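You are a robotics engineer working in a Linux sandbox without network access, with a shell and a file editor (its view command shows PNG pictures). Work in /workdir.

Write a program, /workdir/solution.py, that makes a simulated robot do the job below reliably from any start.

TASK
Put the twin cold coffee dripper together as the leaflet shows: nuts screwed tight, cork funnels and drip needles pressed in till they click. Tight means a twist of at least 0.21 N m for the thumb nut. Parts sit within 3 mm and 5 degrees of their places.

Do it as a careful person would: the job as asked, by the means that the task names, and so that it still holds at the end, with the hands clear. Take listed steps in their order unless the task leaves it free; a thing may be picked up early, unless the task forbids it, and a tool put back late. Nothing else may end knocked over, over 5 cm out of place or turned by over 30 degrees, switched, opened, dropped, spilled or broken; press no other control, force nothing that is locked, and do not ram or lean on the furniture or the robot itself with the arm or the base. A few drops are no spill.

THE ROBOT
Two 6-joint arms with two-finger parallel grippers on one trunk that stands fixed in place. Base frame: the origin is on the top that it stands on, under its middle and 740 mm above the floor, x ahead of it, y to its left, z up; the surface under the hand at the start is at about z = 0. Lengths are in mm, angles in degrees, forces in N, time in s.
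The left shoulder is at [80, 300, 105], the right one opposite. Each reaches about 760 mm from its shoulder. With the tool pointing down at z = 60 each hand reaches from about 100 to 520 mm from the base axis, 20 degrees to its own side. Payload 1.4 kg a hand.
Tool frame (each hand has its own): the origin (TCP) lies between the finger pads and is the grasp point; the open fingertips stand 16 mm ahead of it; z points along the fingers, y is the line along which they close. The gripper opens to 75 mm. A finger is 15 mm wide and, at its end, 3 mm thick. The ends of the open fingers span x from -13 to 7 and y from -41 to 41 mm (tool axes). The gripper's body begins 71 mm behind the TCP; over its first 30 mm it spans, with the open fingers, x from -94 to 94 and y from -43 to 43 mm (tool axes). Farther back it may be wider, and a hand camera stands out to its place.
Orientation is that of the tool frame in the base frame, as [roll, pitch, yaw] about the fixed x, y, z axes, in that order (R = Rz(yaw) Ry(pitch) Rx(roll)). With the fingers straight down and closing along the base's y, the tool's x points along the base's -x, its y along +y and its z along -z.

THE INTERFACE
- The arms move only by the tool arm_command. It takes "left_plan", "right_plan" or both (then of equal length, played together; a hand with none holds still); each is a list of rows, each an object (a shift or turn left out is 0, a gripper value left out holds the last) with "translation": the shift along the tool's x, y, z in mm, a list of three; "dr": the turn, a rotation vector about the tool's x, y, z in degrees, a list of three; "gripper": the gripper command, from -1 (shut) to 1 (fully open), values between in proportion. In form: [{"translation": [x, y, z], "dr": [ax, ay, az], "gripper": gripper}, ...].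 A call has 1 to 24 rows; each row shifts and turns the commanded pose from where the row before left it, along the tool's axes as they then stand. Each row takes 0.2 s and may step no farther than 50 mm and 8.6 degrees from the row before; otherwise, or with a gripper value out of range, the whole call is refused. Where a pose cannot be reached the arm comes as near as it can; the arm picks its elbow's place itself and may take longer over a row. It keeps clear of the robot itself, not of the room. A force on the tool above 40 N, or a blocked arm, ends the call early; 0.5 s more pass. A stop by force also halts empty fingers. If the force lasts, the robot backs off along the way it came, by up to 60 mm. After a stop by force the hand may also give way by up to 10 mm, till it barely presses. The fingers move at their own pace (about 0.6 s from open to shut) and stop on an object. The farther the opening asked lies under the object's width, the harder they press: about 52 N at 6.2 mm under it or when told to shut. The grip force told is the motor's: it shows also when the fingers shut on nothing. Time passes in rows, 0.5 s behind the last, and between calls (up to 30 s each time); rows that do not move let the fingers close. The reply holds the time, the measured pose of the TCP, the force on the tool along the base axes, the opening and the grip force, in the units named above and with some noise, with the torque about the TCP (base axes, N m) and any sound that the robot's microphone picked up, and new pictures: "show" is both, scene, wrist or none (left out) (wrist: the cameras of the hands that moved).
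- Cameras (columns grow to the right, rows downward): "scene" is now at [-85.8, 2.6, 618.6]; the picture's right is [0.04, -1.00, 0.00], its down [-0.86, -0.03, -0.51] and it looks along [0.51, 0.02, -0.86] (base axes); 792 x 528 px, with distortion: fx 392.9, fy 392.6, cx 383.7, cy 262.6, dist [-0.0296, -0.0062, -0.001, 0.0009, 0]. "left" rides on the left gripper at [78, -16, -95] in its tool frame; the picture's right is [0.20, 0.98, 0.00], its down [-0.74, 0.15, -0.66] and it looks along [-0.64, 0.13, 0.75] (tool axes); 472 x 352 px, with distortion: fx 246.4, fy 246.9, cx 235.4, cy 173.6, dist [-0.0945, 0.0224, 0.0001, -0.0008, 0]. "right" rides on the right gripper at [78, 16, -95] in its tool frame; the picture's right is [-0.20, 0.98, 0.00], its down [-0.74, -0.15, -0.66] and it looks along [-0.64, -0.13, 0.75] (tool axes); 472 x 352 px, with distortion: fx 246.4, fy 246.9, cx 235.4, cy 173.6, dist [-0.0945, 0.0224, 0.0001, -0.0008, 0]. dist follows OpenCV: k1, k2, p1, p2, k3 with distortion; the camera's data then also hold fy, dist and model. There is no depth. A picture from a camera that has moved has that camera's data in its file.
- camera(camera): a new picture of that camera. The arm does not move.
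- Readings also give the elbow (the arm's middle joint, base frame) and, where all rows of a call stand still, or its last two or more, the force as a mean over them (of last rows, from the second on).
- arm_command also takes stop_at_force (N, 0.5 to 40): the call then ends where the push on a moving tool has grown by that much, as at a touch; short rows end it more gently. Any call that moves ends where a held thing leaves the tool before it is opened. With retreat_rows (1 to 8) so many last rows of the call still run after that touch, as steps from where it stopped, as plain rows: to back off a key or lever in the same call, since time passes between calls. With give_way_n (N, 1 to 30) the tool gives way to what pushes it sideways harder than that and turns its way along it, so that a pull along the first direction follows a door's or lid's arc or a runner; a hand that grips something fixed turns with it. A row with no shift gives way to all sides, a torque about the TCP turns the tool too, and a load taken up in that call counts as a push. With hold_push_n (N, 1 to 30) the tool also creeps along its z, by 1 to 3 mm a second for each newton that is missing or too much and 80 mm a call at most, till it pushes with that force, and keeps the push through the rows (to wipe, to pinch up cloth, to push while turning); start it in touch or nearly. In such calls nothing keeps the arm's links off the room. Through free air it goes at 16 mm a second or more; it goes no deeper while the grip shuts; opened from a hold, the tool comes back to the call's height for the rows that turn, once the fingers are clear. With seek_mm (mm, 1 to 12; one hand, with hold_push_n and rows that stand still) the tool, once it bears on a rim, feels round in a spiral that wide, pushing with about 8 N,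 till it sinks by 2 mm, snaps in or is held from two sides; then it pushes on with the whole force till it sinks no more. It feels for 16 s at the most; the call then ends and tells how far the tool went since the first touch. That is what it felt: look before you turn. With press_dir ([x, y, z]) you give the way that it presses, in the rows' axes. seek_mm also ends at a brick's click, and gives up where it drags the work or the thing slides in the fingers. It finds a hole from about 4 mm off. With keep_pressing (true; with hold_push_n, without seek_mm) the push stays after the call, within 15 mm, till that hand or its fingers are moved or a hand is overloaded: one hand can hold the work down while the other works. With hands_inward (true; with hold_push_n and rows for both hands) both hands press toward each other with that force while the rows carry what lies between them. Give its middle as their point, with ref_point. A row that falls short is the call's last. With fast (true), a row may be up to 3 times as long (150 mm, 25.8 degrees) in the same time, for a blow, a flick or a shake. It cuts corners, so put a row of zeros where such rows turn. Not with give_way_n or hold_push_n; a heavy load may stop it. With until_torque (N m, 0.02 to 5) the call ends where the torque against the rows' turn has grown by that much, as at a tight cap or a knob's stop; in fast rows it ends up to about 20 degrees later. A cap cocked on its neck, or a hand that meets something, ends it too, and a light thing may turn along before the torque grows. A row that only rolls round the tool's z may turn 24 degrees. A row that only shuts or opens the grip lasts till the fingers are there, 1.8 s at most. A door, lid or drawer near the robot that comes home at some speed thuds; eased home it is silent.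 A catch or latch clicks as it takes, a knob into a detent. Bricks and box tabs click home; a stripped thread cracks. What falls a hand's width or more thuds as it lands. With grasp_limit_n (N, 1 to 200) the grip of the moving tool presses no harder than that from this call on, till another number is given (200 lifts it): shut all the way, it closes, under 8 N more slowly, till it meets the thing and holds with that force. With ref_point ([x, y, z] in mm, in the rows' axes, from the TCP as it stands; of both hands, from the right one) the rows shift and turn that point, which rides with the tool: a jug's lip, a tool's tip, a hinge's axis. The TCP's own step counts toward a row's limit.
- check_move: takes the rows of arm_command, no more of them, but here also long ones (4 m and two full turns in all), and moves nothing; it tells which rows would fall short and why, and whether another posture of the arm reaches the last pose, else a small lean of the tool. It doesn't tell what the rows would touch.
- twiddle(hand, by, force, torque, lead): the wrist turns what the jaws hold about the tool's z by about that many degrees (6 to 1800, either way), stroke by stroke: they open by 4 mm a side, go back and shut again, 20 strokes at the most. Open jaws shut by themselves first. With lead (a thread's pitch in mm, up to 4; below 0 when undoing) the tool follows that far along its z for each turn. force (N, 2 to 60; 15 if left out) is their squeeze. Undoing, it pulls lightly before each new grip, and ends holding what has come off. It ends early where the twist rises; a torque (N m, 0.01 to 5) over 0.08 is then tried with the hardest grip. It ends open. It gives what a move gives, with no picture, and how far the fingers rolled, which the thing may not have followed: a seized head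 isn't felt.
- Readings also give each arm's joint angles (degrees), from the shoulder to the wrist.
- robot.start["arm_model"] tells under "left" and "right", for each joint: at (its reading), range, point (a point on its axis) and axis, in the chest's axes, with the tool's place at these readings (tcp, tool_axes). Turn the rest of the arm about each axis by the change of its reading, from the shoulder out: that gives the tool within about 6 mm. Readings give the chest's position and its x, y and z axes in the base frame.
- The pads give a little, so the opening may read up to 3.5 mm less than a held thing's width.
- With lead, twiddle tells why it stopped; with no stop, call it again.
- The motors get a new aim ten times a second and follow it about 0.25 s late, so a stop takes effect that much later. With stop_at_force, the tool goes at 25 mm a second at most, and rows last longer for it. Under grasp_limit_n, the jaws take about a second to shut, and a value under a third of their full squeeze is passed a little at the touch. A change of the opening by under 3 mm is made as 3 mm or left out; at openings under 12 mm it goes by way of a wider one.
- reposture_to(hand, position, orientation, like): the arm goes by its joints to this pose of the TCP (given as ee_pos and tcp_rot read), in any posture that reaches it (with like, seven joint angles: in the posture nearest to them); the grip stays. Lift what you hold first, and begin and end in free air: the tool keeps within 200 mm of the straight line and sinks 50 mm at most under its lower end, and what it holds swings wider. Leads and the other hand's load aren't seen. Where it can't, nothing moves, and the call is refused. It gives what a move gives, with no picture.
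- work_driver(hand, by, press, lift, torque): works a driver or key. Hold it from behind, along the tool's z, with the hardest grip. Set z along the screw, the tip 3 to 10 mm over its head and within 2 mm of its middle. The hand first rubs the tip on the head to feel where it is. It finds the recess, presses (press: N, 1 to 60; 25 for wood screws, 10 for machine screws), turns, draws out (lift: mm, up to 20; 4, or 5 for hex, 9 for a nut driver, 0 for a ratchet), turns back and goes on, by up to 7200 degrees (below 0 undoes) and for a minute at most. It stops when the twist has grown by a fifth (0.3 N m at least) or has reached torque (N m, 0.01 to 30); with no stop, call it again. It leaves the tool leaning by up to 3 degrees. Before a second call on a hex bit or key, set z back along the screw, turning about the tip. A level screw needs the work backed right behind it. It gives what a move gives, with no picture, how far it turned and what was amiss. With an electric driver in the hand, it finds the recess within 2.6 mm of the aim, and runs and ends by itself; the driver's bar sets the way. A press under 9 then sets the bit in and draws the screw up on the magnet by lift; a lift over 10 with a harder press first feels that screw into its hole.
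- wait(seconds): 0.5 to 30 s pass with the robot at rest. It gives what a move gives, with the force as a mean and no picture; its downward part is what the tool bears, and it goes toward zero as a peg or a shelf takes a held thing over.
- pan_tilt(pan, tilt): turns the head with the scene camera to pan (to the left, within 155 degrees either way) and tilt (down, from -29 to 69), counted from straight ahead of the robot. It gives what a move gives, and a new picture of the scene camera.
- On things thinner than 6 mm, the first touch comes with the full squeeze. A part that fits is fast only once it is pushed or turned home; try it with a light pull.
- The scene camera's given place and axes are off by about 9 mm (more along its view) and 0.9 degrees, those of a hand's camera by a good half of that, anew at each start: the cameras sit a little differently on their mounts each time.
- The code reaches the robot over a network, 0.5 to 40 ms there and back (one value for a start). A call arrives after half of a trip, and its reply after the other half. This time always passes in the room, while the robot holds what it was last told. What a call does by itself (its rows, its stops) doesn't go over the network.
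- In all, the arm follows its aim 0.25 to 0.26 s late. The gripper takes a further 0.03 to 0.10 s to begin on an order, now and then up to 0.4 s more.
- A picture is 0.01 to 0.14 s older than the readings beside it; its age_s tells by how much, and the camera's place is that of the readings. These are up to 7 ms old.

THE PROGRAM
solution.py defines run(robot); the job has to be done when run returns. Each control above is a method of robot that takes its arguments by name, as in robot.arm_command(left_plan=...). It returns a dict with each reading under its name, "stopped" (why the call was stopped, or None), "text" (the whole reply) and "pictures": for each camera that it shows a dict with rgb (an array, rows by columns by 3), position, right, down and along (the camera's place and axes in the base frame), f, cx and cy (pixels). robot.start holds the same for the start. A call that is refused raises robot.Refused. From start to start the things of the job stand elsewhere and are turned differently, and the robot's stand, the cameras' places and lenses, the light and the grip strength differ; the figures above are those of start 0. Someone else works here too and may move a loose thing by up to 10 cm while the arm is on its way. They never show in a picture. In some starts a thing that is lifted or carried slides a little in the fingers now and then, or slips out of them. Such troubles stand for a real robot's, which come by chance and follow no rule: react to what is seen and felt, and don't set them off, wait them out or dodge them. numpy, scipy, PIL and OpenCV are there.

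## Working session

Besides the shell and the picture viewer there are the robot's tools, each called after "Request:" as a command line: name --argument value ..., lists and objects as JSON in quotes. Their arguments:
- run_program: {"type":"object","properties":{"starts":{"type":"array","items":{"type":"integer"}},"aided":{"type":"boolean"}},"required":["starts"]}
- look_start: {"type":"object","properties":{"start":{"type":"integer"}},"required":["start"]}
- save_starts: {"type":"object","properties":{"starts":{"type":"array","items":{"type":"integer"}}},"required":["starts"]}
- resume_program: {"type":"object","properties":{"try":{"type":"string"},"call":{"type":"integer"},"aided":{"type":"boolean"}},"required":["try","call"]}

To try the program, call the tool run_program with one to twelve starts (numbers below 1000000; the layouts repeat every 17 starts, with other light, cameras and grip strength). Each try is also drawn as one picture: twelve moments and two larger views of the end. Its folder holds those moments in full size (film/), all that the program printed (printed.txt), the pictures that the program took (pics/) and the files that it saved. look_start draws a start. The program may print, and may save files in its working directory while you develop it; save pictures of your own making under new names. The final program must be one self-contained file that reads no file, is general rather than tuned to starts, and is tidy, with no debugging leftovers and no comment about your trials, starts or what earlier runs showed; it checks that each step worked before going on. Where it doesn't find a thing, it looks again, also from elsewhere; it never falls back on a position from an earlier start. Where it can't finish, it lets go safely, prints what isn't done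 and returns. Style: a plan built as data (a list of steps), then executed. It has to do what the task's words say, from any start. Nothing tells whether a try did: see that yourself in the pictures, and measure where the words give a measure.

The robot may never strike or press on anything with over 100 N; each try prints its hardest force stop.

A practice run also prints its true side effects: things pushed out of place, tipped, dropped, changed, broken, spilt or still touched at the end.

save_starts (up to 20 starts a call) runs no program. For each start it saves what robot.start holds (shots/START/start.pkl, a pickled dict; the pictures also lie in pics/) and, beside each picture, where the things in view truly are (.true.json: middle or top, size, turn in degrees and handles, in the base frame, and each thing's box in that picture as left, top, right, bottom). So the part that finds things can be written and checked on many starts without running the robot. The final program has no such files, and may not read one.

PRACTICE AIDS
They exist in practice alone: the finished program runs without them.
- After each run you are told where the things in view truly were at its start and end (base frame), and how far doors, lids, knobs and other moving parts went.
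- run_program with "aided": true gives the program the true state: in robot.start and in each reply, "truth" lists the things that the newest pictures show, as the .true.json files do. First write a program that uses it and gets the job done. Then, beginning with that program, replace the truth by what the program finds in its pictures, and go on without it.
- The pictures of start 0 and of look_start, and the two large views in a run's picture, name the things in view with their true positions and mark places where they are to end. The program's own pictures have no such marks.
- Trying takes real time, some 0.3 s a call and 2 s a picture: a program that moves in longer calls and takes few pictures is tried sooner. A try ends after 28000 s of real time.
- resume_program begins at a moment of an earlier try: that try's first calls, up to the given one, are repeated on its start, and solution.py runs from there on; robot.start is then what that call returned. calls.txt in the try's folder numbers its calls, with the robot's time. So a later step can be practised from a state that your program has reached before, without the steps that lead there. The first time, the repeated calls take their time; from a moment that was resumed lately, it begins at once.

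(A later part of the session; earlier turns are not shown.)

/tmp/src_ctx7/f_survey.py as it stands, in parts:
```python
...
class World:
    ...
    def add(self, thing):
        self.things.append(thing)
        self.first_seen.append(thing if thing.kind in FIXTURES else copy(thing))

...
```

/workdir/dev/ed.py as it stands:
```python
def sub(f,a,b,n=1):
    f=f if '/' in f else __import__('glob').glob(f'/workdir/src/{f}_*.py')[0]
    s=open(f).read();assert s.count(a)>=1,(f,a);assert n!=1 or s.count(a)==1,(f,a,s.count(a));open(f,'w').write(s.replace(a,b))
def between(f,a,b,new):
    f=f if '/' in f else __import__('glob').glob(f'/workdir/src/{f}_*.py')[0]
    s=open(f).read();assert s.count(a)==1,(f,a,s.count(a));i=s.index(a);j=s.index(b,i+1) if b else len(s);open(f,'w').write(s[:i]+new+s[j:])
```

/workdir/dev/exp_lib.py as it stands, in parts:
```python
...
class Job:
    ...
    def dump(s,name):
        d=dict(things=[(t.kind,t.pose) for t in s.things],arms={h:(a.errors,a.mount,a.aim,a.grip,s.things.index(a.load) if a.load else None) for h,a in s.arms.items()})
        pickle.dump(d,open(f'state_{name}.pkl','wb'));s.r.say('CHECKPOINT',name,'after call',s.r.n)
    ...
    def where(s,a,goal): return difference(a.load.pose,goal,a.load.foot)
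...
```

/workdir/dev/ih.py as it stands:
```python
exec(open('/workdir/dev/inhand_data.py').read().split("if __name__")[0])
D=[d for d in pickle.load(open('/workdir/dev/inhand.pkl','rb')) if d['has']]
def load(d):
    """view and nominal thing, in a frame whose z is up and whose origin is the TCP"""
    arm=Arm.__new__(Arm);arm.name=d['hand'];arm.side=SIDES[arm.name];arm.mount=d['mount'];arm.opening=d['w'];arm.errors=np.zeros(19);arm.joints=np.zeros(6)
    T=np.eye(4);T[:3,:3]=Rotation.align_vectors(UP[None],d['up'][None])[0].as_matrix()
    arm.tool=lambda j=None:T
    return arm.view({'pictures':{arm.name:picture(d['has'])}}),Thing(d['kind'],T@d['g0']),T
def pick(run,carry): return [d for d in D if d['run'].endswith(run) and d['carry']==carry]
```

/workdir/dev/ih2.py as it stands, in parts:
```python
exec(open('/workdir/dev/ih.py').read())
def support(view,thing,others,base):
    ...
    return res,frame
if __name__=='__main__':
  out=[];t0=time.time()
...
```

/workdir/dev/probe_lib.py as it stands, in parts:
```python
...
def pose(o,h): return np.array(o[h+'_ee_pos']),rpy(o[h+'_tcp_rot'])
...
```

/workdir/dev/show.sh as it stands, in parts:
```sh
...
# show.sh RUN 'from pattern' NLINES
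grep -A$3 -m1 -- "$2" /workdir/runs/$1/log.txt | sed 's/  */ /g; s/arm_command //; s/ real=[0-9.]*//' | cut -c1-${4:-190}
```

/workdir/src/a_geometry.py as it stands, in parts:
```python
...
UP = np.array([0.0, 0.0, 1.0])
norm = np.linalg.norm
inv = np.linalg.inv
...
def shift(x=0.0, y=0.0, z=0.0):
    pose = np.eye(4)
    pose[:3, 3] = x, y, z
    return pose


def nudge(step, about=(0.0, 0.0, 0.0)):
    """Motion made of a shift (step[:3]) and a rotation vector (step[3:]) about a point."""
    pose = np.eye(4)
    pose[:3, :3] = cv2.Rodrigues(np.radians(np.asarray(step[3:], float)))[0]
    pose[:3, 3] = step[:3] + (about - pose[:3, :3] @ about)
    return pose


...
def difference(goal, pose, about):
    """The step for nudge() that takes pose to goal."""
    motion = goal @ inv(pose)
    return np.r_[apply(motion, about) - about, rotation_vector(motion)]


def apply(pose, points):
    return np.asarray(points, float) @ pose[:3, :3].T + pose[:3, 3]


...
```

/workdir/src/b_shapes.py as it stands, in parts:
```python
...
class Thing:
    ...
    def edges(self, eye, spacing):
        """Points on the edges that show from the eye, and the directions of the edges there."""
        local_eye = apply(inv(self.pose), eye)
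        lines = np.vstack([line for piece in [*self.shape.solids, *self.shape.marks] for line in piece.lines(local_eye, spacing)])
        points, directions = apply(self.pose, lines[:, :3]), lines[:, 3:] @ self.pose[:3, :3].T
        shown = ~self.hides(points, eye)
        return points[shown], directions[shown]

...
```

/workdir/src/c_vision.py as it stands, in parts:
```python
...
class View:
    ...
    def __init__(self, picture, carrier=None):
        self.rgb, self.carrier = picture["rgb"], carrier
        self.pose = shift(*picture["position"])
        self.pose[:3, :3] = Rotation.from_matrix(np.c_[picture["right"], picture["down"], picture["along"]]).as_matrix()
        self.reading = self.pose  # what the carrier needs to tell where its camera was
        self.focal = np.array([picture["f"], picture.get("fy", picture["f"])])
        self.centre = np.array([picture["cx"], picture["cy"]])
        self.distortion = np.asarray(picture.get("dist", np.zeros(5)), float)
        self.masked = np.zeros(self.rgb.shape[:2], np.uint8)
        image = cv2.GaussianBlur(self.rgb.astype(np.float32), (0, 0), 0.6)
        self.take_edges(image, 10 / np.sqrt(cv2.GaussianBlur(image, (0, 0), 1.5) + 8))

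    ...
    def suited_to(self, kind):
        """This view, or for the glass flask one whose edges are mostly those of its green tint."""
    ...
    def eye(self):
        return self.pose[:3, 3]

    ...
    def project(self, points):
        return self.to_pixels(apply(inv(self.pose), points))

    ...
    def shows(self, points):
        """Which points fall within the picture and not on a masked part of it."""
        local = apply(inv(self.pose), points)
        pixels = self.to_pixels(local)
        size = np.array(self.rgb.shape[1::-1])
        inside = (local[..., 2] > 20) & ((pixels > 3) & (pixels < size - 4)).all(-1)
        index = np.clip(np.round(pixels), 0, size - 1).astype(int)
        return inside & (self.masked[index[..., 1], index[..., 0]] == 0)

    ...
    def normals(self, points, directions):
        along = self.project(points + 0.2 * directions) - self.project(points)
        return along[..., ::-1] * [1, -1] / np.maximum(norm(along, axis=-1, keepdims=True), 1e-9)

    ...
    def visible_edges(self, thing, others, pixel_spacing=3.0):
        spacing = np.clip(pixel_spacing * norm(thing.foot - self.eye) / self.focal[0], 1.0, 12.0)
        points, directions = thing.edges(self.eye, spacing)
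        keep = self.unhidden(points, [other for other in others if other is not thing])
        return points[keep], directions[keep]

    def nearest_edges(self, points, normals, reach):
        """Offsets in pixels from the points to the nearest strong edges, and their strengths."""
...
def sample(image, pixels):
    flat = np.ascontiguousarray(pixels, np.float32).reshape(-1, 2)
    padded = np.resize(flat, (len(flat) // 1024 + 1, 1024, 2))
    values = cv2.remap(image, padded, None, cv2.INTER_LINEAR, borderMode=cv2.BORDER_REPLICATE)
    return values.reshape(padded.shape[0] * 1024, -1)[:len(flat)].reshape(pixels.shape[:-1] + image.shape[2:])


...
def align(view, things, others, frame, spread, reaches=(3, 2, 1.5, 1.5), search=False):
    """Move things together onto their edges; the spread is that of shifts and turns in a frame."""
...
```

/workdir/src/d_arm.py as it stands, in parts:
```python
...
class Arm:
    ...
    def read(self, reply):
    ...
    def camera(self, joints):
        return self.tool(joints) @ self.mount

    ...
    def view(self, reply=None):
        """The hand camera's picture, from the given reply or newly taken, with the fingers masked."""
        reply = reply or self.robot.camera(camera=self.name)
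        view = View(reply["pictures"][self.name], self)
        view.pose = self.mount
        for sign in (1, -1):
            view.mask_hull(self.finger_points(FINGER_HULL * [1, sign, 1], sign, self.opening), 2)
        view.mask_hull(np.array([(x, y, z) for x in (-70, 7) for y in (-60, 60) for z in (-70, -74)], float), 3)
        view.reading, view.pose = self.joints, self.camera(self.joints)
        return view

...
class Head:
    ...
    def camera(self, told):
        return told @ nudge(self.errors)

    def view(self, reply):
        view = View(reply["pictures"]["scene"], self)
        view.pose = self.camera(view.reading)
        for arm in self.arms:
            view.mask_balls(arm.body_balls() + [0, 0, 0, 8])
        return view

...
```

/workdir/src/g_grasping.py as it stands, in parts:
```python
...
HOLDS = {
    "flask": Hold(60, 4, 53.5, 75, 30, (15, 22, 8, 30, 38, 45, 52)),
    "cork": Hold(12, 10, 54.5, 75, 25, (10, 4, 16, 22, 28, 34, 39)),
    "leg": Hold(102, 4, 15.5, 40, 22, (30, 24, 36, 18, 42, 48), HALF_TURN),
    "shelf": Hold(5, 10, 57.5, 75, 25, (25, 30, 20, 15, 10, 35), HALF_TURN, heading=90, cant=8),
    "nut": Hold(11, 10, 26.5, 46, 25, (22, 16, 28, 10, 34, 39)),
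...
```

View /tmp/a.png

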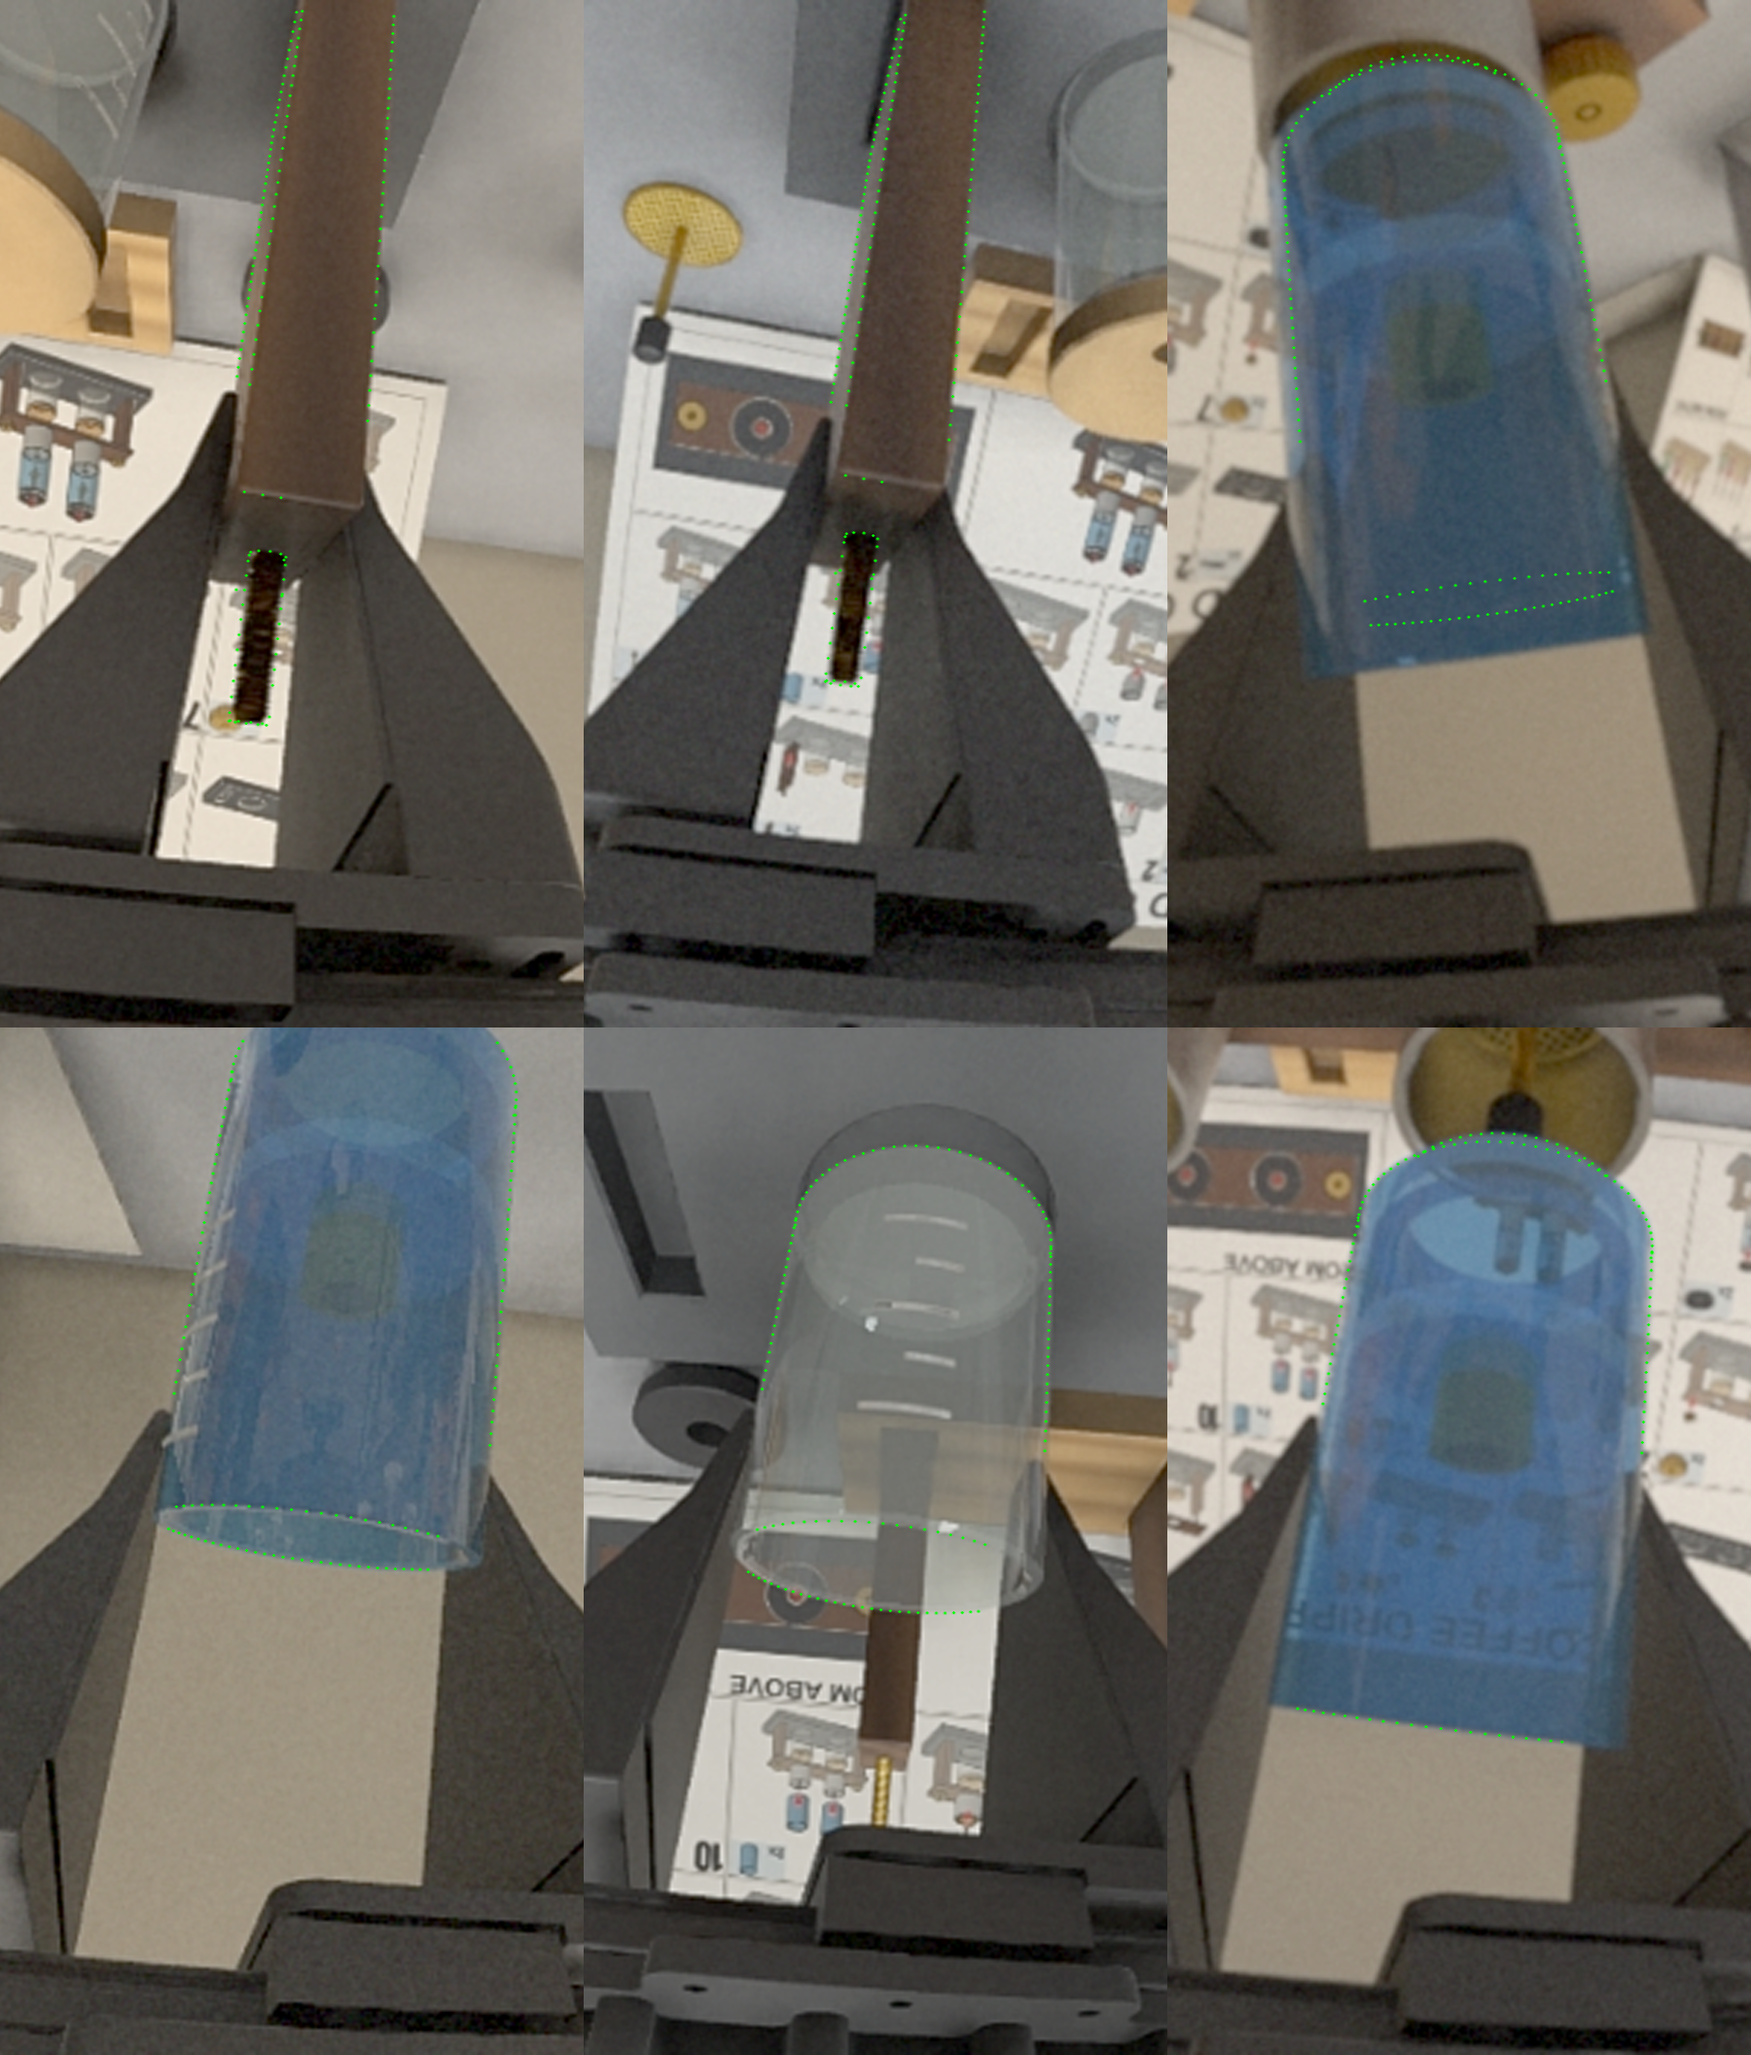

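```bash
cd /workdir && python3 - <<'E'
exec(open('/workdir/dev/ed.py').read())
sub('c',"""        self.masked = np.zeros(self.rgb.shape[:2], np.uint8)
""","""        self.masked = np.zeros(self.rgb.shape[:2], np.uint8)
        self.screen = np.zeros(4)  # a plane in the camera's frame, in front of which nothing is masked
""")
sub('c',"""        index = np.clip(np.round(pixels), 0, size - 1).astype(int)
        return inside & (self.masked[index[..., 1], index[..., 0]] == 0)""","""        index = np.where(inside[..., None], np.round(pixels), 0).astype(int)
        return inside & ((self.masked[index[..., 1], index[..., 0]] == 0) | (local @ self.screen[:3] + self.screen[3] > 0))""")
sub('d',"""        view.reading, view.pose = self.joints, self.camera(self.joints)
""","""        view.screen = (shift(x=-8) @ self.mount)[X]
        view.reading, view.pose = self.joints, self.camera(self.joints)
""")
E
cat > dev/ih3.py <<'E'
exec(open('/workdir/dev/ih.py').read())
def supports(view,P,N,blur,base):
    """stack of point sets -> total support"""
    grain=cv2.GaussianBlur(view.grain,(0,0),blur)
    dbl=np.c_[N[:,0]**2-N[:,1]**2,2*N[:,0]*N[:,1]]
    g=(sample(grain,view.project(P))*dbl).sum(-1)
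    return ((g-base)*view.shows(P)).sum(-1)
def support(view,thing,o):
    P,Dr=view.visible_edges(thing,[])
    if not len(P): return 0.
    N=view.normals(P,Dr);dbl=np.c_[N[:,0]**2-N[:,1]**2,2*N[:,0]*N[:,1]]
    st=np.array([-1.,0,1])*o['tol']
    g=(sample(view.grain,view.project(P)[:,None]+N[:,None]*st[:,None])*dbl[:,None]).sum(-1).max(1)
    return (np.clip(g*o['g'],-o['neg'],1)-o['base']).sum()
def estimate(view,thing,T,o):
    hold=HOLDS[thing.kind];view=view.suited_to(thing.kind)
    frame=T@shift(*hold.pads);y=frame[:3,1];z=thing.pose[:3,2];frame[:3,:3]=np.c_[np.cross(y,z),y,z]
    reach=min(34,thing.shape.height-hold.height+6)
    steps=np.array([(p,0,-s,0,r,0) for p in(-2,0,2) for s in np.arange(-3,reach,1.) for r in np.arange(-14,14.1,2)])
    P,Dr=thing.edges(view.eye,np.clip(thing.shape.extent/50,1.2,3));N=view.normals(P,Dr);local=apply(inv(frame),P)
    turns=frame[:3,:3]@Rotation.from_rotvec(steps[:,3:],degrees=True).as_matrix()
    moved=local@turns.transpose(0,2,1)+apply(frame,steps[:,:3])[:,None]
    sc=supports(view,moved,N,1.0,0.2)
    small=(np.abs(steps[:,2])<2.5)&(np.abs(steps[:,4])<3)
    H=[steps[np.where(small,sc,-999).argmax()]];sc[small]=-999
    for _ in range(3):
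        k=sc.argmax();H.append(steps[k]);sc[norm((steps-steps[k])/[5,1,3,1,5,1],axis=1)<1]=-999
    res=[]
    for step in H:
        t=Thing(thing.kind,frame@nudge(step)@inv(frame)@thing.pose)
        align(view,[t],[],frame,[0.6,0.5,0.6,0.5,1,0.5],(2,1.5))
        res.append((difference(inv(frame)@t.pose,inv(frame)@thing.pose,np.zeros(3)),[support(view,t,oo) for oo in o],t))
    return res,frame
OPT=[dict(tol=0,g=2,neg=0,base=.4),dict(tol=1,g=1.5,neg=0,base=.5),dict(tol=1,g=1.5,neg=.5,base=.4),dict(tol=.7,g=1.2,neg=0,base=.3),dict(tol=1.5,g=1.2,neg=.3,base=.4)]
REAL={('043_start13',5),('043_start15',6),('043_start10',14),('043_start10',15),('043_start16',2),('043_start10',9),('043_start9',6),('043_start11',6),('043_start5',2),('039_start7',20)}
if __name__=='__main__':
  out=[];t0=time.time();part=int(sys.argv[1]);rng=np.random.default_rng(part)
  for i,d in enumerate(D):
    if d['k']>2 or i%2!=part: continue
    v,t,T=load(d);real=(d['run'].split('/')[-1],d['carry']) in REAL;hold=HOLDS[t.kind]
    res,frame=estimate(v,t,T,OPT);out.append((i,real,None,[r[:2] for r in res]))
    if not real:
        reach=min(25,t.shape.height-hold.height+3);sl=np.array([0,0,-rng.uniform(0,reach),0,np.clip(rng.normal(0,6),-12,12),0])
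        t2=Thing(t.kind,frame@inv(nudge(sl))@inv(frame)@t.pose);res,_=estimate(v,t2,T,OPT)
        out.append((i,real,(sl,difference(inv(frame)@t2.pose,inv(frame)@t.pose,apply(inv(frame),t.foot))),[(r[0],r[1],difference(inv(frame)@r[2].pose,inv(frame)@t.pose,apply(inv(frame),t.foot))) for r in res]))
  pickle.dump(out,open(f'/tmp/ih3_{part}.pkl','wb'));print(time.time()-t0,len(out))
E
export OMP_NUM_THREADS=1 OPENBLAS_NUM_THREADS=1; (python3 dev/ih3.py 0 & python3 dev/ih3.py 1; wait); cat > /tmp/an.py <<'E'
exec(open('/workdir/dev/ih.py').read())
out=sum([pickle.load(open(f'/tmp/ih3_{p}.pkl','rb')) for p in (0,1)],[])
def big(step): return abs(step[2])>2.8 or abs(step[4])>3.5
for kind in list(HOLDS)[:-1]:
    rows=[(D[i],real,syn,r) for i,real,syn,r in out if D[i]['kind']==kind]
    print(kind,'steady',np.mean([r[0][0][[0,2,4]] for d,real,syn,r in rows if not real and syn is None],0),np.std([r[0][0][[0,2,4]] for d,real,syn,r in rows if not real and syn is None],0))
    for o in range(5):
        def best(r): return max(r[1:],key=lambda x:x[1][o])
        fa=sorted([best(r)[1][o]-r[0][1][o] if big(best(r)[0]) else -99 for d,real,syn,r in rows if not real and syn is None])[::-1]
        th=max(fa[2],2)
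        er=[]
        for d,real,syn,r in rows:
            if syn is not None and (abs(syn[0][2])>4 or abs(syn[0][4])>5):
                b=best(r);e=b[2] if b[1][o]-r[0][1][o]>th else syn[1];er.append((abs(e[0]),abs(e[2]),abs(e[4]),b[1][o]-r[0][1][o]>th))
        er=np.array(er);print('   ',o,'false',np.round(fa[:5]),'det %.2f'%er[:,3].mean(),'err50',np.median(er[:,:3],0),'err90',np.percentile(er[:,:3],90,0))
E
python3 /tmp/an.py
```

```text
62.11630129814148 651
67.53757739067078 684
flask steady [-1.11  0.96  0.1 ] [1.51 1.05 1.37]
    0 false [31. 27. 21.  8.  7.] det 0.71 err50 [2.21 1.56 1.67] err90 [5.23 6.45 5.07]
    1 false [19. 15. 14.  7.  6.] det 0.81 err50 [2.08 1.38 1.51] err90 [4.16 5.04 3.46]
    2 false [22. 16. 14.  7.  5.] det 0.82 err50 [2.09 1.38 1.51] err90 [4.24 4.9  3.47]
    3 false [22. 18. 16. 11.  8.] det 0.74 err50 [2.08 1.41 1.63] err90 [4.3  6.29 4.09]
    4 false [12. 10.  9.  8.  8.] det 0.89 err50 [1.82 1.38 1.5 ] err90 [3.94 4.31 2.71]
cork steady [ 0.67  0.03 -0.54] [0.98 0.62 0.58]
    0 false [23.  3.  1. -4. -4.] det 0.93 err50 [1.37 0.85 0.89] err90 [2.47 2.56 2.72]
    1 false [ 15.  -1.  -4.  -7. -11.] det 0.85 err50 [1.08 0.91 0.78] err90 [2.29 3.07 2.17]
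    2 false [ 11.  -1.  -8.  -9. -13.] det 0.83 err50 [1.18 1.08 0.88] err90 [2.25 4.12 2.54]
    3 false [ 34.   0.  -5.  -5. -10.] det 0.86 err50 [1.07 0.85 0.83] err90 [2.25 4.12 3.28]
    4 false [ 16.  -5.  -7.  -7. -10.] det 0.79 err50 [1.26 1.23 0.88] err90 [2.29 5.07 3.28]
leg steady [-0.04  1.48 -0.38] [1.07 0.61 0.65]
    0 false [ 2. -2. -2. -4. -4.] det 0.94 err50 [1.05 1.59 0.51] err90 [3.56 7.12 2.81]
    1 false [ 1. -1. -1. -1. -2.] det 0.90 err50 [1.19 1.77 0.67] err90 [3.92 6.17 3.45]
    2 false [-0. -0. -1. -1. -2.] det 0.92 err50 [1.19 1.77 0.72] err90 [3.92 5.6  3.45]
    3 false [ 1. -0. -1. -2. -2.] det 0.95 err50 [1.19 1.6  0.61] err90 [3.57 4.46 2.82]
    4 false [ 1.  1. -0. -0. -1.] det 0.94 err50 [1.37 1.78 0.9 ] err90 [3.71 4.46 3.45]
shelf steady [0.03 0.18 0.03] [0.56 0.18 0.1 ]
    0 false [-62. -78. -81. -85. -93.] det 1.00 err50 [0.62 0.19 0.43] err90 [1.5  0.69 0.74]
    1 false [-37. -63. -66. -74. -79.] det 1.00 err50 [0.5  0.19 0.43] err90 [1.5  0.53 0.73]
    2 false [-36. -66. -70. -78. -80.] det 1.00 err50 [0.5  0.19 0.43] err90 [1.5  0.53 0.73]
    3 false [-55. -80. -85. -88. -92.] det 1.00 err50 [0.62 0.19 0.47] err90 [1.63 0.88 0.77]
    4 false [-30. -63. -72. -79. -99.] det 1.00 err50 [0.5  0.19 0.43] err90 [1.5  0.53 0.73]
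nut steady [ 1.17 -0.25  0.41] [1.39 0.97 1.04]
    0 false [11. 10. 10.  9.  9.] det 0.21 err50 [0.74 3.49 6.27] err90 [ 1.79  7.15 11.39]
    1 false [8. 8. 8. 8. 6.] det 0.32 err50 [0.83 3.05 6.42] err90 [ 1.98  6.6  13.83]
    2 false [9. 9. 8. 7. 6.] det 0.45 err50 [0.94 2.5  6.4 ] err90 [ 2.46  5.56 13.91]
    3 false [9. 9. 9. 9. 7.] det 0.34 err50 [0.88 2.84 6.27] err90 [ 2.09  6.48 11.9 ]
    4 false [8. 8. 7. 6. 5.] det 0.47 err50 [1.2  2.32 6.4 ] err90 [ 2.55  5.53 13.83]
cup steady [0.43 0.22 0.72] [1.06 0.67 0.96]
    0 false [ 1. -0. -1. -5. -7.] det 1.00 err50 [0.56 0.41 0.66] err90 [2.32 1.23 2.23]
    1 false [ 1.  0. -1. -1. -3.] det 0.96 err50 [0.61 0.63 0.51] err90 [2.32 2.16 2.52]
    2 false [ 2.  2.  1. -0. -0.] det 0.96 err50 [0.56 0.6  0.56] err90 [2.32 2.16 2.63]
    3 false [ 0. -1. -1. -2. -3.] det 0.98 err50 [0.57 0.42 0.56] err90 [2.46 1.26 2.47]
    4 false [ 2. -2. -3. -3. -4.] det 0.96 err50 [0.61 0.6  0.55] err90 [2.32 2.15 2.52]
filter steady [1.78 0.36 1.45] [0.74 0.54 0.54]
    0 false [ -3.  -3.  -7. -99. -99.] det 0.96 err50 [0.62 0.56 1.43] err90 [1.82 1.4  2.02]
    1 false [ -0.  -1.  -4. -99. -99.] det 0.90 err50 [0.63 0.63 1.2 ] err90 [1.98 2.11 1.92]
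    2 false [ -1.  -1.  -5.  -8. -99.] det 0.92 err50 [0.63 0.61 1.25] err90 [1.77 2.04 1.87]
    3 false [ -2.  -5.  -7. -99. -99.] det 0.94 err50 [0.63 0.58 1.25] err90 [1.77 1.94 1.92]
    4 false [ 2.  1. -1. -1. -2.] det 0.92 err50 [0.66 0.88 1.14] err90 [2.01 2.1  1.86]
tank steady [-1.08  0.69  0.77] [1.53 0.89 1.25]
    0 false [22. 21. 18. 17. 12.] det 0.98 err50 [2.58 0.7  2.74] err90 [6.68 1.55 7.4 ]
    1 false [19. 16. 13. 11.  8.] det 0.96 err50 [3.2  0.71 2.97] err90 [8.03 2.17 9.06]
    2 false [20. 20. 15. 12.  9.] det 0.96 err50 [3.2  0.74 2.97] err90 [8.03 2.17 9.06]
    3 false [24. 20. 17. 13. 12.] det 0.98 err50 [3.2  0.71 2.86] err90 [6.68 1.55 8.84]
    4 false [25. 21. 14. 14. 10.] det 0.96 err50 [3.38 0.71 3.07] err90 [ 8.64  2.17 10.23]
needle steady [-0.52  0.91  1.44] [1.51 0.61 0.91]
    0 false [11.  8.  7.  5.  5.] det 0.81 err50 [3.32 1.15 2.98] err90 [9.51 2.88 7.01]
    1 false [7. 5. 5. 5. 5.] det 0.81 err50 [3.28 1.14 3.01] err90 [9.51 2.88 7.01]
    2 false [9. 7. 7. 6. 6.] det 0.81 err50 [3.46 1.14 3.01] err90 [9.51 2.88 7.01]
    3 false [7. 6. 6. 5. 5.] det 0.81 err50 [3.28 1.14 2.83] err90 [9.51 2.88 7.01]
    4 false [5. 4. 3. 3. 3.] det 0.88 err50 [3.12 1.15 1.95] err90 [8.83 1.88 6.34]
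lid steady [1.68 0.34 0.5 ] [0.85 0.44 0.34]
    0 false [  8.   4.  -1. -13. -15.] det 0.85 err50 [1.37 0.6  0.81] err90 [2.4  4.89 6.69]
    1 false [10.  7. -1. -7. -8.] det 0.92 err50 [1.63 0.63 0.78] err90 [2.84 3.11 3.87]
    2 false [12.  8.  1. -5. -9.] det 0.92 err50 [1.62 0.63 0.81] err90 [2.71 3.11 3.87]
    3 false [ 20.  18.   1. -10. -13.] det 0.92 err50 [1.62 0.6  0.81] err90 [2.4  3.11 3.87]
    4 false [15. 12.  1. -4. -5.] det 0.92 err50 [1.62 0.72 0.89] err90 [2.71 3.11 3.87]
```

```bash
cd /workdir && export OMP_NUM_THREADS=1 OPENBLAS_NUM_THREADS=1; python3 - <<'E'
import json,glob
seen=set()
for f in sorted(glob.glob('/workdir/shots/*/*scene*.true.json')+glob.glob('/workdir/shots/*/pics/*scene*.true.json'))[:6]:
    J=json.load(open(f));J=J if isinstance(J,list) else J.get('things',J)
    for t in J:
        k=(t['name'],str(t.get('size')))
        if k not in seen: seen.add(k);print(k,t.get('foot_top_z'))
E
cat > dev/ih4.py <<'E'
exec(open('/workdir/dev/ih3.py').read().split("if __name__")[0])
import collections
for kind in sys.argv[1:]:
    acc=collections.defaultdict(list)
    for d in D:
        if d['kind']!=kind or d['k']>1 or (d['run'].split('/')[-1],d['carry']) in REAL: continue
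        v,t,T=load(d);v=v.suited_to(kind);P,Dr=v.visible_edges(t,[]);N=v.normals(P,Dr)
        L=apply(inv(t.pose),P);DL=Dr@t.pose[:3,:3];r=np.hypot(L[:,0],L[:,1]);eye=apply(inv(t.pose),v.eye)
        off,st=v.nearest_edges(P,N,4);e2=eye[:2]/norm(eye[:2]);front=(L[:,:2]@e2)/np.maximum(r,1e-6);lat=L[:,0]*e2[1]-L[:,1]*e2[0]
        def slope(dirs): return ((v.project(P+0.1*dirs@t.pose[:3,:3].T)-v.project(P))*N).sum(1)/0.1
        sr=slope(np.c_[L[:,:2]/np.maximum(r,1e-6)[:,None],0*r]);sz=slope(np.tile(UP,(len(P),1)))
        g=collections.defaultdict(list)
        for i in range(len(P)):
            if st[i]<1.5: continue
            if abs(DL[i,2])>.9: g[('side',round(r[i],1),'L' if lat[i]>0 else 'R','r')].append(off[i]/sr[i] if abs(sr[i])>.5 else np.nan)
            elif abs(front[i])>.75: g[('ring',round(r[i],1),round(L[i,2],1),'near' if front[i]>0 else 'far','z')].append(off[i]/sz[i])
            elif abs(front[i])<.35: g[('ring',round(r[i],1),round(L[i,2],1),'L' if lat[i]>0 else 'R','r')].append(off[i]/sr[i] if abs(sr[i])>.5 else np.nan)
        for k,x in g.items():
            if len(x)>=2: acc[k].append(np.nanmedian(x))
    print(kind)
    for k in sorted(acc,key=str):
        if len(acc[k])>8: q=np.nanpercentile(acc[k],[25,50,75]);print('   ',*k,len(acc[k]),q)
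E
python3 -W ignore dev/ih4.py flask cork nut cup filter tank needle lid
```

```text
('dripper shelf', '[264.0, 58.0, 10.0]') [12.0, 22.0]
('dripper leg', '[16.0, 56.0, 144.0]') [4.0, 148.0]
('coffee flask', '[54.0, 54.0, 72.0]') [0.0, 72.0]
('grounds cup', '[54.0, 54.0, 68.0]') [0.0, 68.0]
('mesh filter', '[46.0, 46.0, 60.0]') [0.0, 60.0]
('water tank', '[56.0, 56.0, 95.0]') [0.0, 95.0]
('tank lid', '[56.0, 56.0, 16.0]') [0.0, 16.0]
('cork funnel', '[56.0, 56.0, 16.0]') [0.0, 16.0]
('thumb nut', '[28.0, 28.0, 16.0]') [0.0, 16.0]
('drip needle', '[16.0, 16.0, 88.0]') [8.0, 96.0]
flask
    ring 27.0 0.0 L r 73 [-0.7  -0.05  0.7 ]
    ring 27.0 0.0 R r 72 [-0.68 -0.04  0.52]
    ring 27.0 0.0 near z 73 [-2.21 -0.63  1.43]
    ring 27.0 72.0 far z 71 [0.28 0.64 0.98]
    ring 27.0 72.0 near z 73 [-0.49 -0.24  0.34]
    side 27.0 L r 73 [-0.25  0.3   0.72]
    side 27.0 R r 73 [-0.38  0.    0.43]
cork
    ring 24.0 0.0 L r 9 [-1.43 -1.16 -1.1 ]
    ring 24.0 0.0 R r 9 [-1.33 -1.24 -1.11]
    ring 24.0 0.0 near z 68 [1.35 2.13 2.53]
    ring 28.0 16.0 L r 38 [0.12 0.26 0.35]
    ring 28.0 16.0 R r 27 [-0.08  0.24  0.49]
    ring 28.0 16.0 far z 68 [0.32 0.46 0.69]
    ring 28.0 16.0 near z 68 [-0.27  0.16  0.58]
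    ring 28.0 7.6 L r 45 [-0.15  0.13  0.32]
    ring 28.0 7.6 R r 22 [-0.23  0.08  0.26]
    ring 28.0 7.6 near z 68 [-0.15  0.2   0.54]
    side 28.0 L r 42 [0.02 0.16 0.3 ]
    side 28.0 R r 20 [0.05 0.25 0.35]
nut
    ring 13.0 0.0 near z 35 [-0.61  0.16  1.58]
    ring 13.0 16.0 far z 48 [-0.16  0.12  0.57]
    ring 13.0 16.0 near z 48 [-0.16  0.21  0.41]
    ring 3.1 16.0 R r 24 [0.07 0.13 0.25]
    ring 3.1 16.0 far z 48 [0.07 0.39 0.66]
    ring 3.1 16.0 near z 48 [0.05 0.3  0.62]
cup
    ring 17.0 0.0 L r 29 [-1.2  -0.72 -0.37]
    ring 17.0 0.0 R r 22 [-0.84 -0.64  0.17]
    ring 17.0 0.0 near z 42 [1.63 2.22 2.67]
    ring 24.0 68.0 L r 12 [-0.72 -0.6  -0.48]
    ring 24.0 68.0 R r 31 [-0.85 -0.63 -0.05]
    ring 24.0 68.0 far z 43 [0.55 0.83 1.27]
    ring 24.0 68.0 near z 43 [0.29 0.54 0.7 ]
    ring 27.0 18.0 L r 43 [-0.2   0.07  0.31]
    ring 27.0 18.0 R r 43 [-0.14  0.15  0.46]
    ring 27.0 18.0 near z 42 [0.12 0.35 0.59]
    ring 27.0 68.0 far z 43 [-0.06  0.18  0.56]
    ring 27.0 68.0 near z 43 [0.86 1.22 1.59]
    side 17.0 L r 12 [-0.05  0.58  0.74]
    side 17.0 R r 11 [-0.33  0.54  0.83]
    side 27.0 L r 43 [-0.12  0.12  0.28]
    side 27.0 R r 43 [-0.09  0.11  0.22]
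filter
    ring 2.0 3.0 near z 40 [-0.29  0.22  0.34]
    ring 23.0 0.0 L r 40 [-0.29 -0.11 -0.01]
    ring 23.0 0.0 R r 40 [-0.4  -0.24 -0.09]
    ring 23.0 0.0 near z 40 [0.81 1.55 1.7 ]
    ring 23.0 3.0 L r 40 [-0.09  0.07  0.31]
    ring 23.0 3.0 R r 40 [-0.1   0.02  0.23]
    ring 23.0 3.0 far z 40 [-0.04  0.37  0.56]
    ring 23.0 3.0 near z 40 [-1.37 -1.24 -0.51]
    ring 6.0 46.0 near z 40 [0.57 0.9  1.16]
    ring 6.0 60.0 far z 34 [0.13 0.49 0.63]
    ring 6.0 60.0 near z 30 [0.75 1.13 1.36]
    side 2.0 L r 40 [0.16 0.39 0.48]
    side 2.0 R r 40 [0.18 0.27 0.47]
tank
    ring 22.5 -0.0 near z 34 [-1.58 -0.27  0.94]
    ring 28.0 7.0 L r 34 [-0.19  0.47  0.86]
    ring 28.0 7.0 R r 34 [-0.21  0.17  0.43]
    ring 28.0 7.0 near z 34 [-1.1   0.04  0.75]
    ring 28.0 95.0 far z 14 [0.16 0.88 1.5 ]
    ring 28.0 95.0 near z 34 [0.28 0.69 1.33]
    side 28.0 L r 34 [0.01 0.33 0.69]
    side 28.0 R r 34 [-0.14  0.06  0.39]
needle
    ring 3.0 0.0 near z 25 [-0.09  1.43  1.84]
    ring 6.0 68.0 L r 12 [-0.25  0.18  0.3 ]
    ring 6.0 68.0 near z 32 [0.7  1.1  1.36]
    ring 6.0 88.0 near z 26 [0.44 0.86 1.57]
    ring 8.0 16.0 L r 32 [-0.01  0.27  0.62]
    ring 8.0 16.0 R r 32 [-0.66 -0.42 -0.26]
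    ring 8.0 16.0 near z 32 [-0.08  0.1   0.39]
    ring 8.0 19.0 L r 32 [0.01 0.33 0.57]
    ring 8.0 19.0 R r 32 [-0.59 -0.42 -0.12]
    ring 8.0 19.0 far z 32 [-0.29 -0.13  0.18]
    ring 8.0 19.0 near z 32 [-0.24 -0.06  0.27]
    side 3.0 L r 32 [-0.09  0.09  0.37]
    side 3.0 R r 32 [-0.59 -0.42 -0.27]
lid
    ring 24.0 0.0 L r 27 [-1.09 -0.52 -0.46]
    ring 24.0 0.0 R r 28 [-0.69 -0.51 -0.23]
    ring 24.0 0.0 near z 28 [0.56 1.03 1.19]
    ring 28.0 16.0 far z 28 [0.15 0.34 0.52]
    ring 28.0 16.0 near z 28 [0.12 0.57 0.95]
    ring 28.0 7.5 L r 22 [0.07 0.36 0.83]
    ring 28.0 7.5 near z 28 [0.09 0.18 0.34]
    ring 8.0 16.0 L r 28 [0.13 0.3  0.86]
    ring 8.0 16.0 R r 28 [0.17 0.31 0.56]
    ring 8.0 16.0 far z 28 [0.05 0.64 0.75]
    ring 8.0 16.0 near z 28 [0.26 0.59 0.83]
    side 24.0 L r 26 [-0.39  0.04  0.11]
    side 24.0 R r 26 [-0.15  0.02  0.12]
```

```bash
cd /workdir && export OMP_NUM_THREADS=1 OPENBLAS_NUM_THREADS=1; cat > /tmp/leg.py <<'E'
exec(open('/workdir/dev/ih3.py').read().split("if __name__")[0])
import collections
for kind in ('leg','shelf'):
    acc=collections.defaultdict(list)
    for d in D:
        if d['kind']!=kind or d['k']>1 or (d['run'].split('/')[-1],d['carry']) in REAL: continue
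        v,t,T=load(d);P,Dr=v.visible_edges(t,[]);N=v.normals(P,Dr)
        L=apply(inv(t.pose),P);DL=Dr@t.pose[:3,:3];eye=apply(inv(t.pose),v.eye);sg=np.array([np.sign(eye[0]),np.sign(eye[1]),1]);L=L*sg
        off,st=v.nearest_edges(P,N,4)
        def slope(dirs): return ((v.project(P+0.1*(dirs*sg)@t.pose[:3,:3].T)-v.project(P))*N).sum(1)/0.1
        sx,sy,sz=[slope(np.tile(e,(len(P),1))) for e in np.eye(3)]
        g=collections.defaultdict(list)
        for i in range(len(P)):
            if st[i]<1.5: continue
            if kind=='leg':
                if abs(DL[i,2])>.9: g[('side',round(L[i,0]) if L[i,2]<118 else 'stud',np.sign(L[i,1]),int(L[i,2]//40),'y')].append(off[i]/sy[i])
                elif abs(DL[i,1])>.8: g[('cross',round(L[i,0]/5)*5,round(L[i,2]),'z')].append(off[i]/sz[i])
            elif abs(DL[i,1])>.99 and abs(L[i,0])>28: g[('long',round(L[i,0]),round(L[i,2]),'x')].append(off[i]/sx[i])
        for k,x in g.items():
            if len(x)>=2: acc[k].append(np.nanmedian(x))
    print(kind)
    for k in sorted(acc,key=str):
        if len(acc[k])>8: q=np.nanpercentile(acc[k],[25,50,75]);print('   ',*k,len(acc[k]),q)
E
python3 -W ignore /tmp/leg.py; for k in leg flask cork nut cup filter tank needle lid shelf; do echo -n "$k "; cat runs/043*/log.txt | grep -A2 "^pinpoint" | grep -B2 "truth $k" | grep pinpoint | tr -d '[]' | awk '{z+=$4;zz+=$4*$4;n++} END{print n, z/n, sqrt(zz/n-z*z/n/n)}'; done
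```

```text
leg
    cross 0 118 z 45 [1.11 1.44 1.68]
    cross 0 144 z 30 [1.   1.52 1.75]
    cross 30 118 z 46 [0.31 0.56 0.72]
    side stud -1.0 3 y 24 [-0.01  0.15  0.27]
    side stud 1.0 3 y 30 [-0.89 -0.7  -0.62]
    side -28 1.0 0 y 46 [-0.56 -0.31  0.2 ]
    side -28 1.0 1 y 46 [-0.45 -0.22 -0.  ]
    side 28 -1.0 0 y 46 [-0.42 -0.12  0.22]
    side 28 -1.0 1 y 46 [-0.28 -0.1   0.06]
    side 28 -1.0 2 y 46 [-0.24 -0.14  0.08]
    side 28 1.0 0 y 46 [-0.44 -0.26  0.01]
    side 28 1.0 1 y 46 [-0.29 -0.21 -0.07]
    side 28 1.0 2 y 46 [-0.31 -0.2  -0.15]
shelf
    long -29 10 x 24 [-0.2  -0.13 -0.02]
    long 29 10 x 24 [-0.02  0.02  0.12]
leg 20 -1.701 0.541035
flask 24 -1.23542 1.21349
cork 24 -0.0379167 1.11274
nut 17 0.932941 0.843827
cup 14 0.118571 0.882244
filter 12 -0.48 1.18593
tank 11 -0.460909 0.834304
needle 8 0.19 0.467467
lid 8 -0.47375 0.72246
shelf 9 0.858889 0.383853
```

```bash
cd /workdir && grep -B22 -m1 CRASH runs/043_start16/log.txt | sed 's/  */ /g; s/arm_command //; s/ real=[0-9.]*//' | cut -c1-220; grep -A60 CRASH runs/043_start16/log.txt | grep -v "^ " | cut -c1-600; cat runs/043_start16/printed.txt | head
```

```text
 truth tank [370.0, 319.0, 226.0] [179.0, 274.0] tilt 0 yaw -125.0 | believed-true [-0.93 3.61] -0.0 tilt 0.0
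STEP fit the right tank state_386.pkl sim 888.8 real 1823
take tank [578.84 -5.18 0. ] left 49.95 42.0 10.0
route 8 [-43.02 53.88 17.74 76.55 -31.05 -47.41]
 #387 left t=895.1 rows=24 F=[-5.1, 5.1, -4.9] w=74.8 
 #388 left t=896.8 rows=5 F=[-4.0, 2.3, -1.2] w=74.8 
review tank [578.84 -5.18 0. ] [50.74 -0.7 -0. ] 0.47
 pic v136_approach.jpg
take tank [629.58 -5.88 0. ] left 44.04 56.0 10.0
route 1 [-47.24 36.21 56.93 44.72 -42.95 -43.95]
 #389 left t=898.8 rows=4 F=[7.2, -7.7, 2.0] w=74.8 
review tank [629.58 -5.88 0. ] [ 39.27 -14.06 0. ] 0.03
lost tank [629.58 -5.88 0. ]
 pic v137_approach.jpg
search ['tank'] [629.58 -5.88 15. ]
route 1 [-41.47 47.32 33.03 71.77 -25.27 97.51]
 #390 left t=905.2 rows=21 F=[-2.9, 1.6, -1.3] w=74.8 
found tank [580.35 -3.31 -0. ] 0.62
 pic v138_search.jpg
take tank [580.35 -3.31 -0. ] left 49.28 42.0 10.0
route 1 [-42.74 53.04 19.43 75.54 -30.92 -47.12]
 #391 left t=910.7 rows=21 F=[1.6, -0.6, -0.5] w=74.8 
CRASH Traceback (most recent call last):
CRASH Traceback (most recent call last):
IndexError: index -9223372036854775808 is out of bounds for axis 0 with size 352

FINAL [('shelf', [370.0, 270.0, 131.0], 0), ('leg', [370.0, 385.0, 80.0], 0), ('flask', [369.0, 221.0, 55.0], 0), ('cup', [370.0, 319.0, 152.0], 0), ('tank', [370.0, 319.0, 226.0], 0), ('lid', [500.0, 586.0, 8.0], 0), ('leg', [370.0, 155.0, 80.0], 0), ('flask', [370.0, 319.0, 55.0], 0), ('cup', [371.0, 220.0, 152.0], 0), ('tank', [579.0, -7.0, 48.0], 0), ('lid', [476.0, 147.0, 8.0], 0), ('cork', [370.0, 319.0, 92.0], 0), ('nut', [370.0, 385.0, 144.0], 0), ('needle', [230.0, 83.0, 52.0], 0), ('cork', [369.0, 221.0, 92.0], 0), ('nut', [370.0, 155.0, 144.0], 0)]
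END sim 912.3 real 1855 cpu 67
solution.py:384: RuntimeWarning: invalid value encountered in cast
  index = np.clip(np.round(pixels), 0, size - 1).astype(int)
CRASH 88, in unhidden
    keep = self.shows(points)
  File "solution.py", line 385, in shows
    return inside & (self.masked[index[..., 1], index[..., 0]] == 0)
                     ~~~~~~~~~~~^^^^^^^^^^^^^^^^^^^^^^^^^^^^^^
IndexError: index -9223372036854775808 is out of bounds for axis 0 with size 352
```

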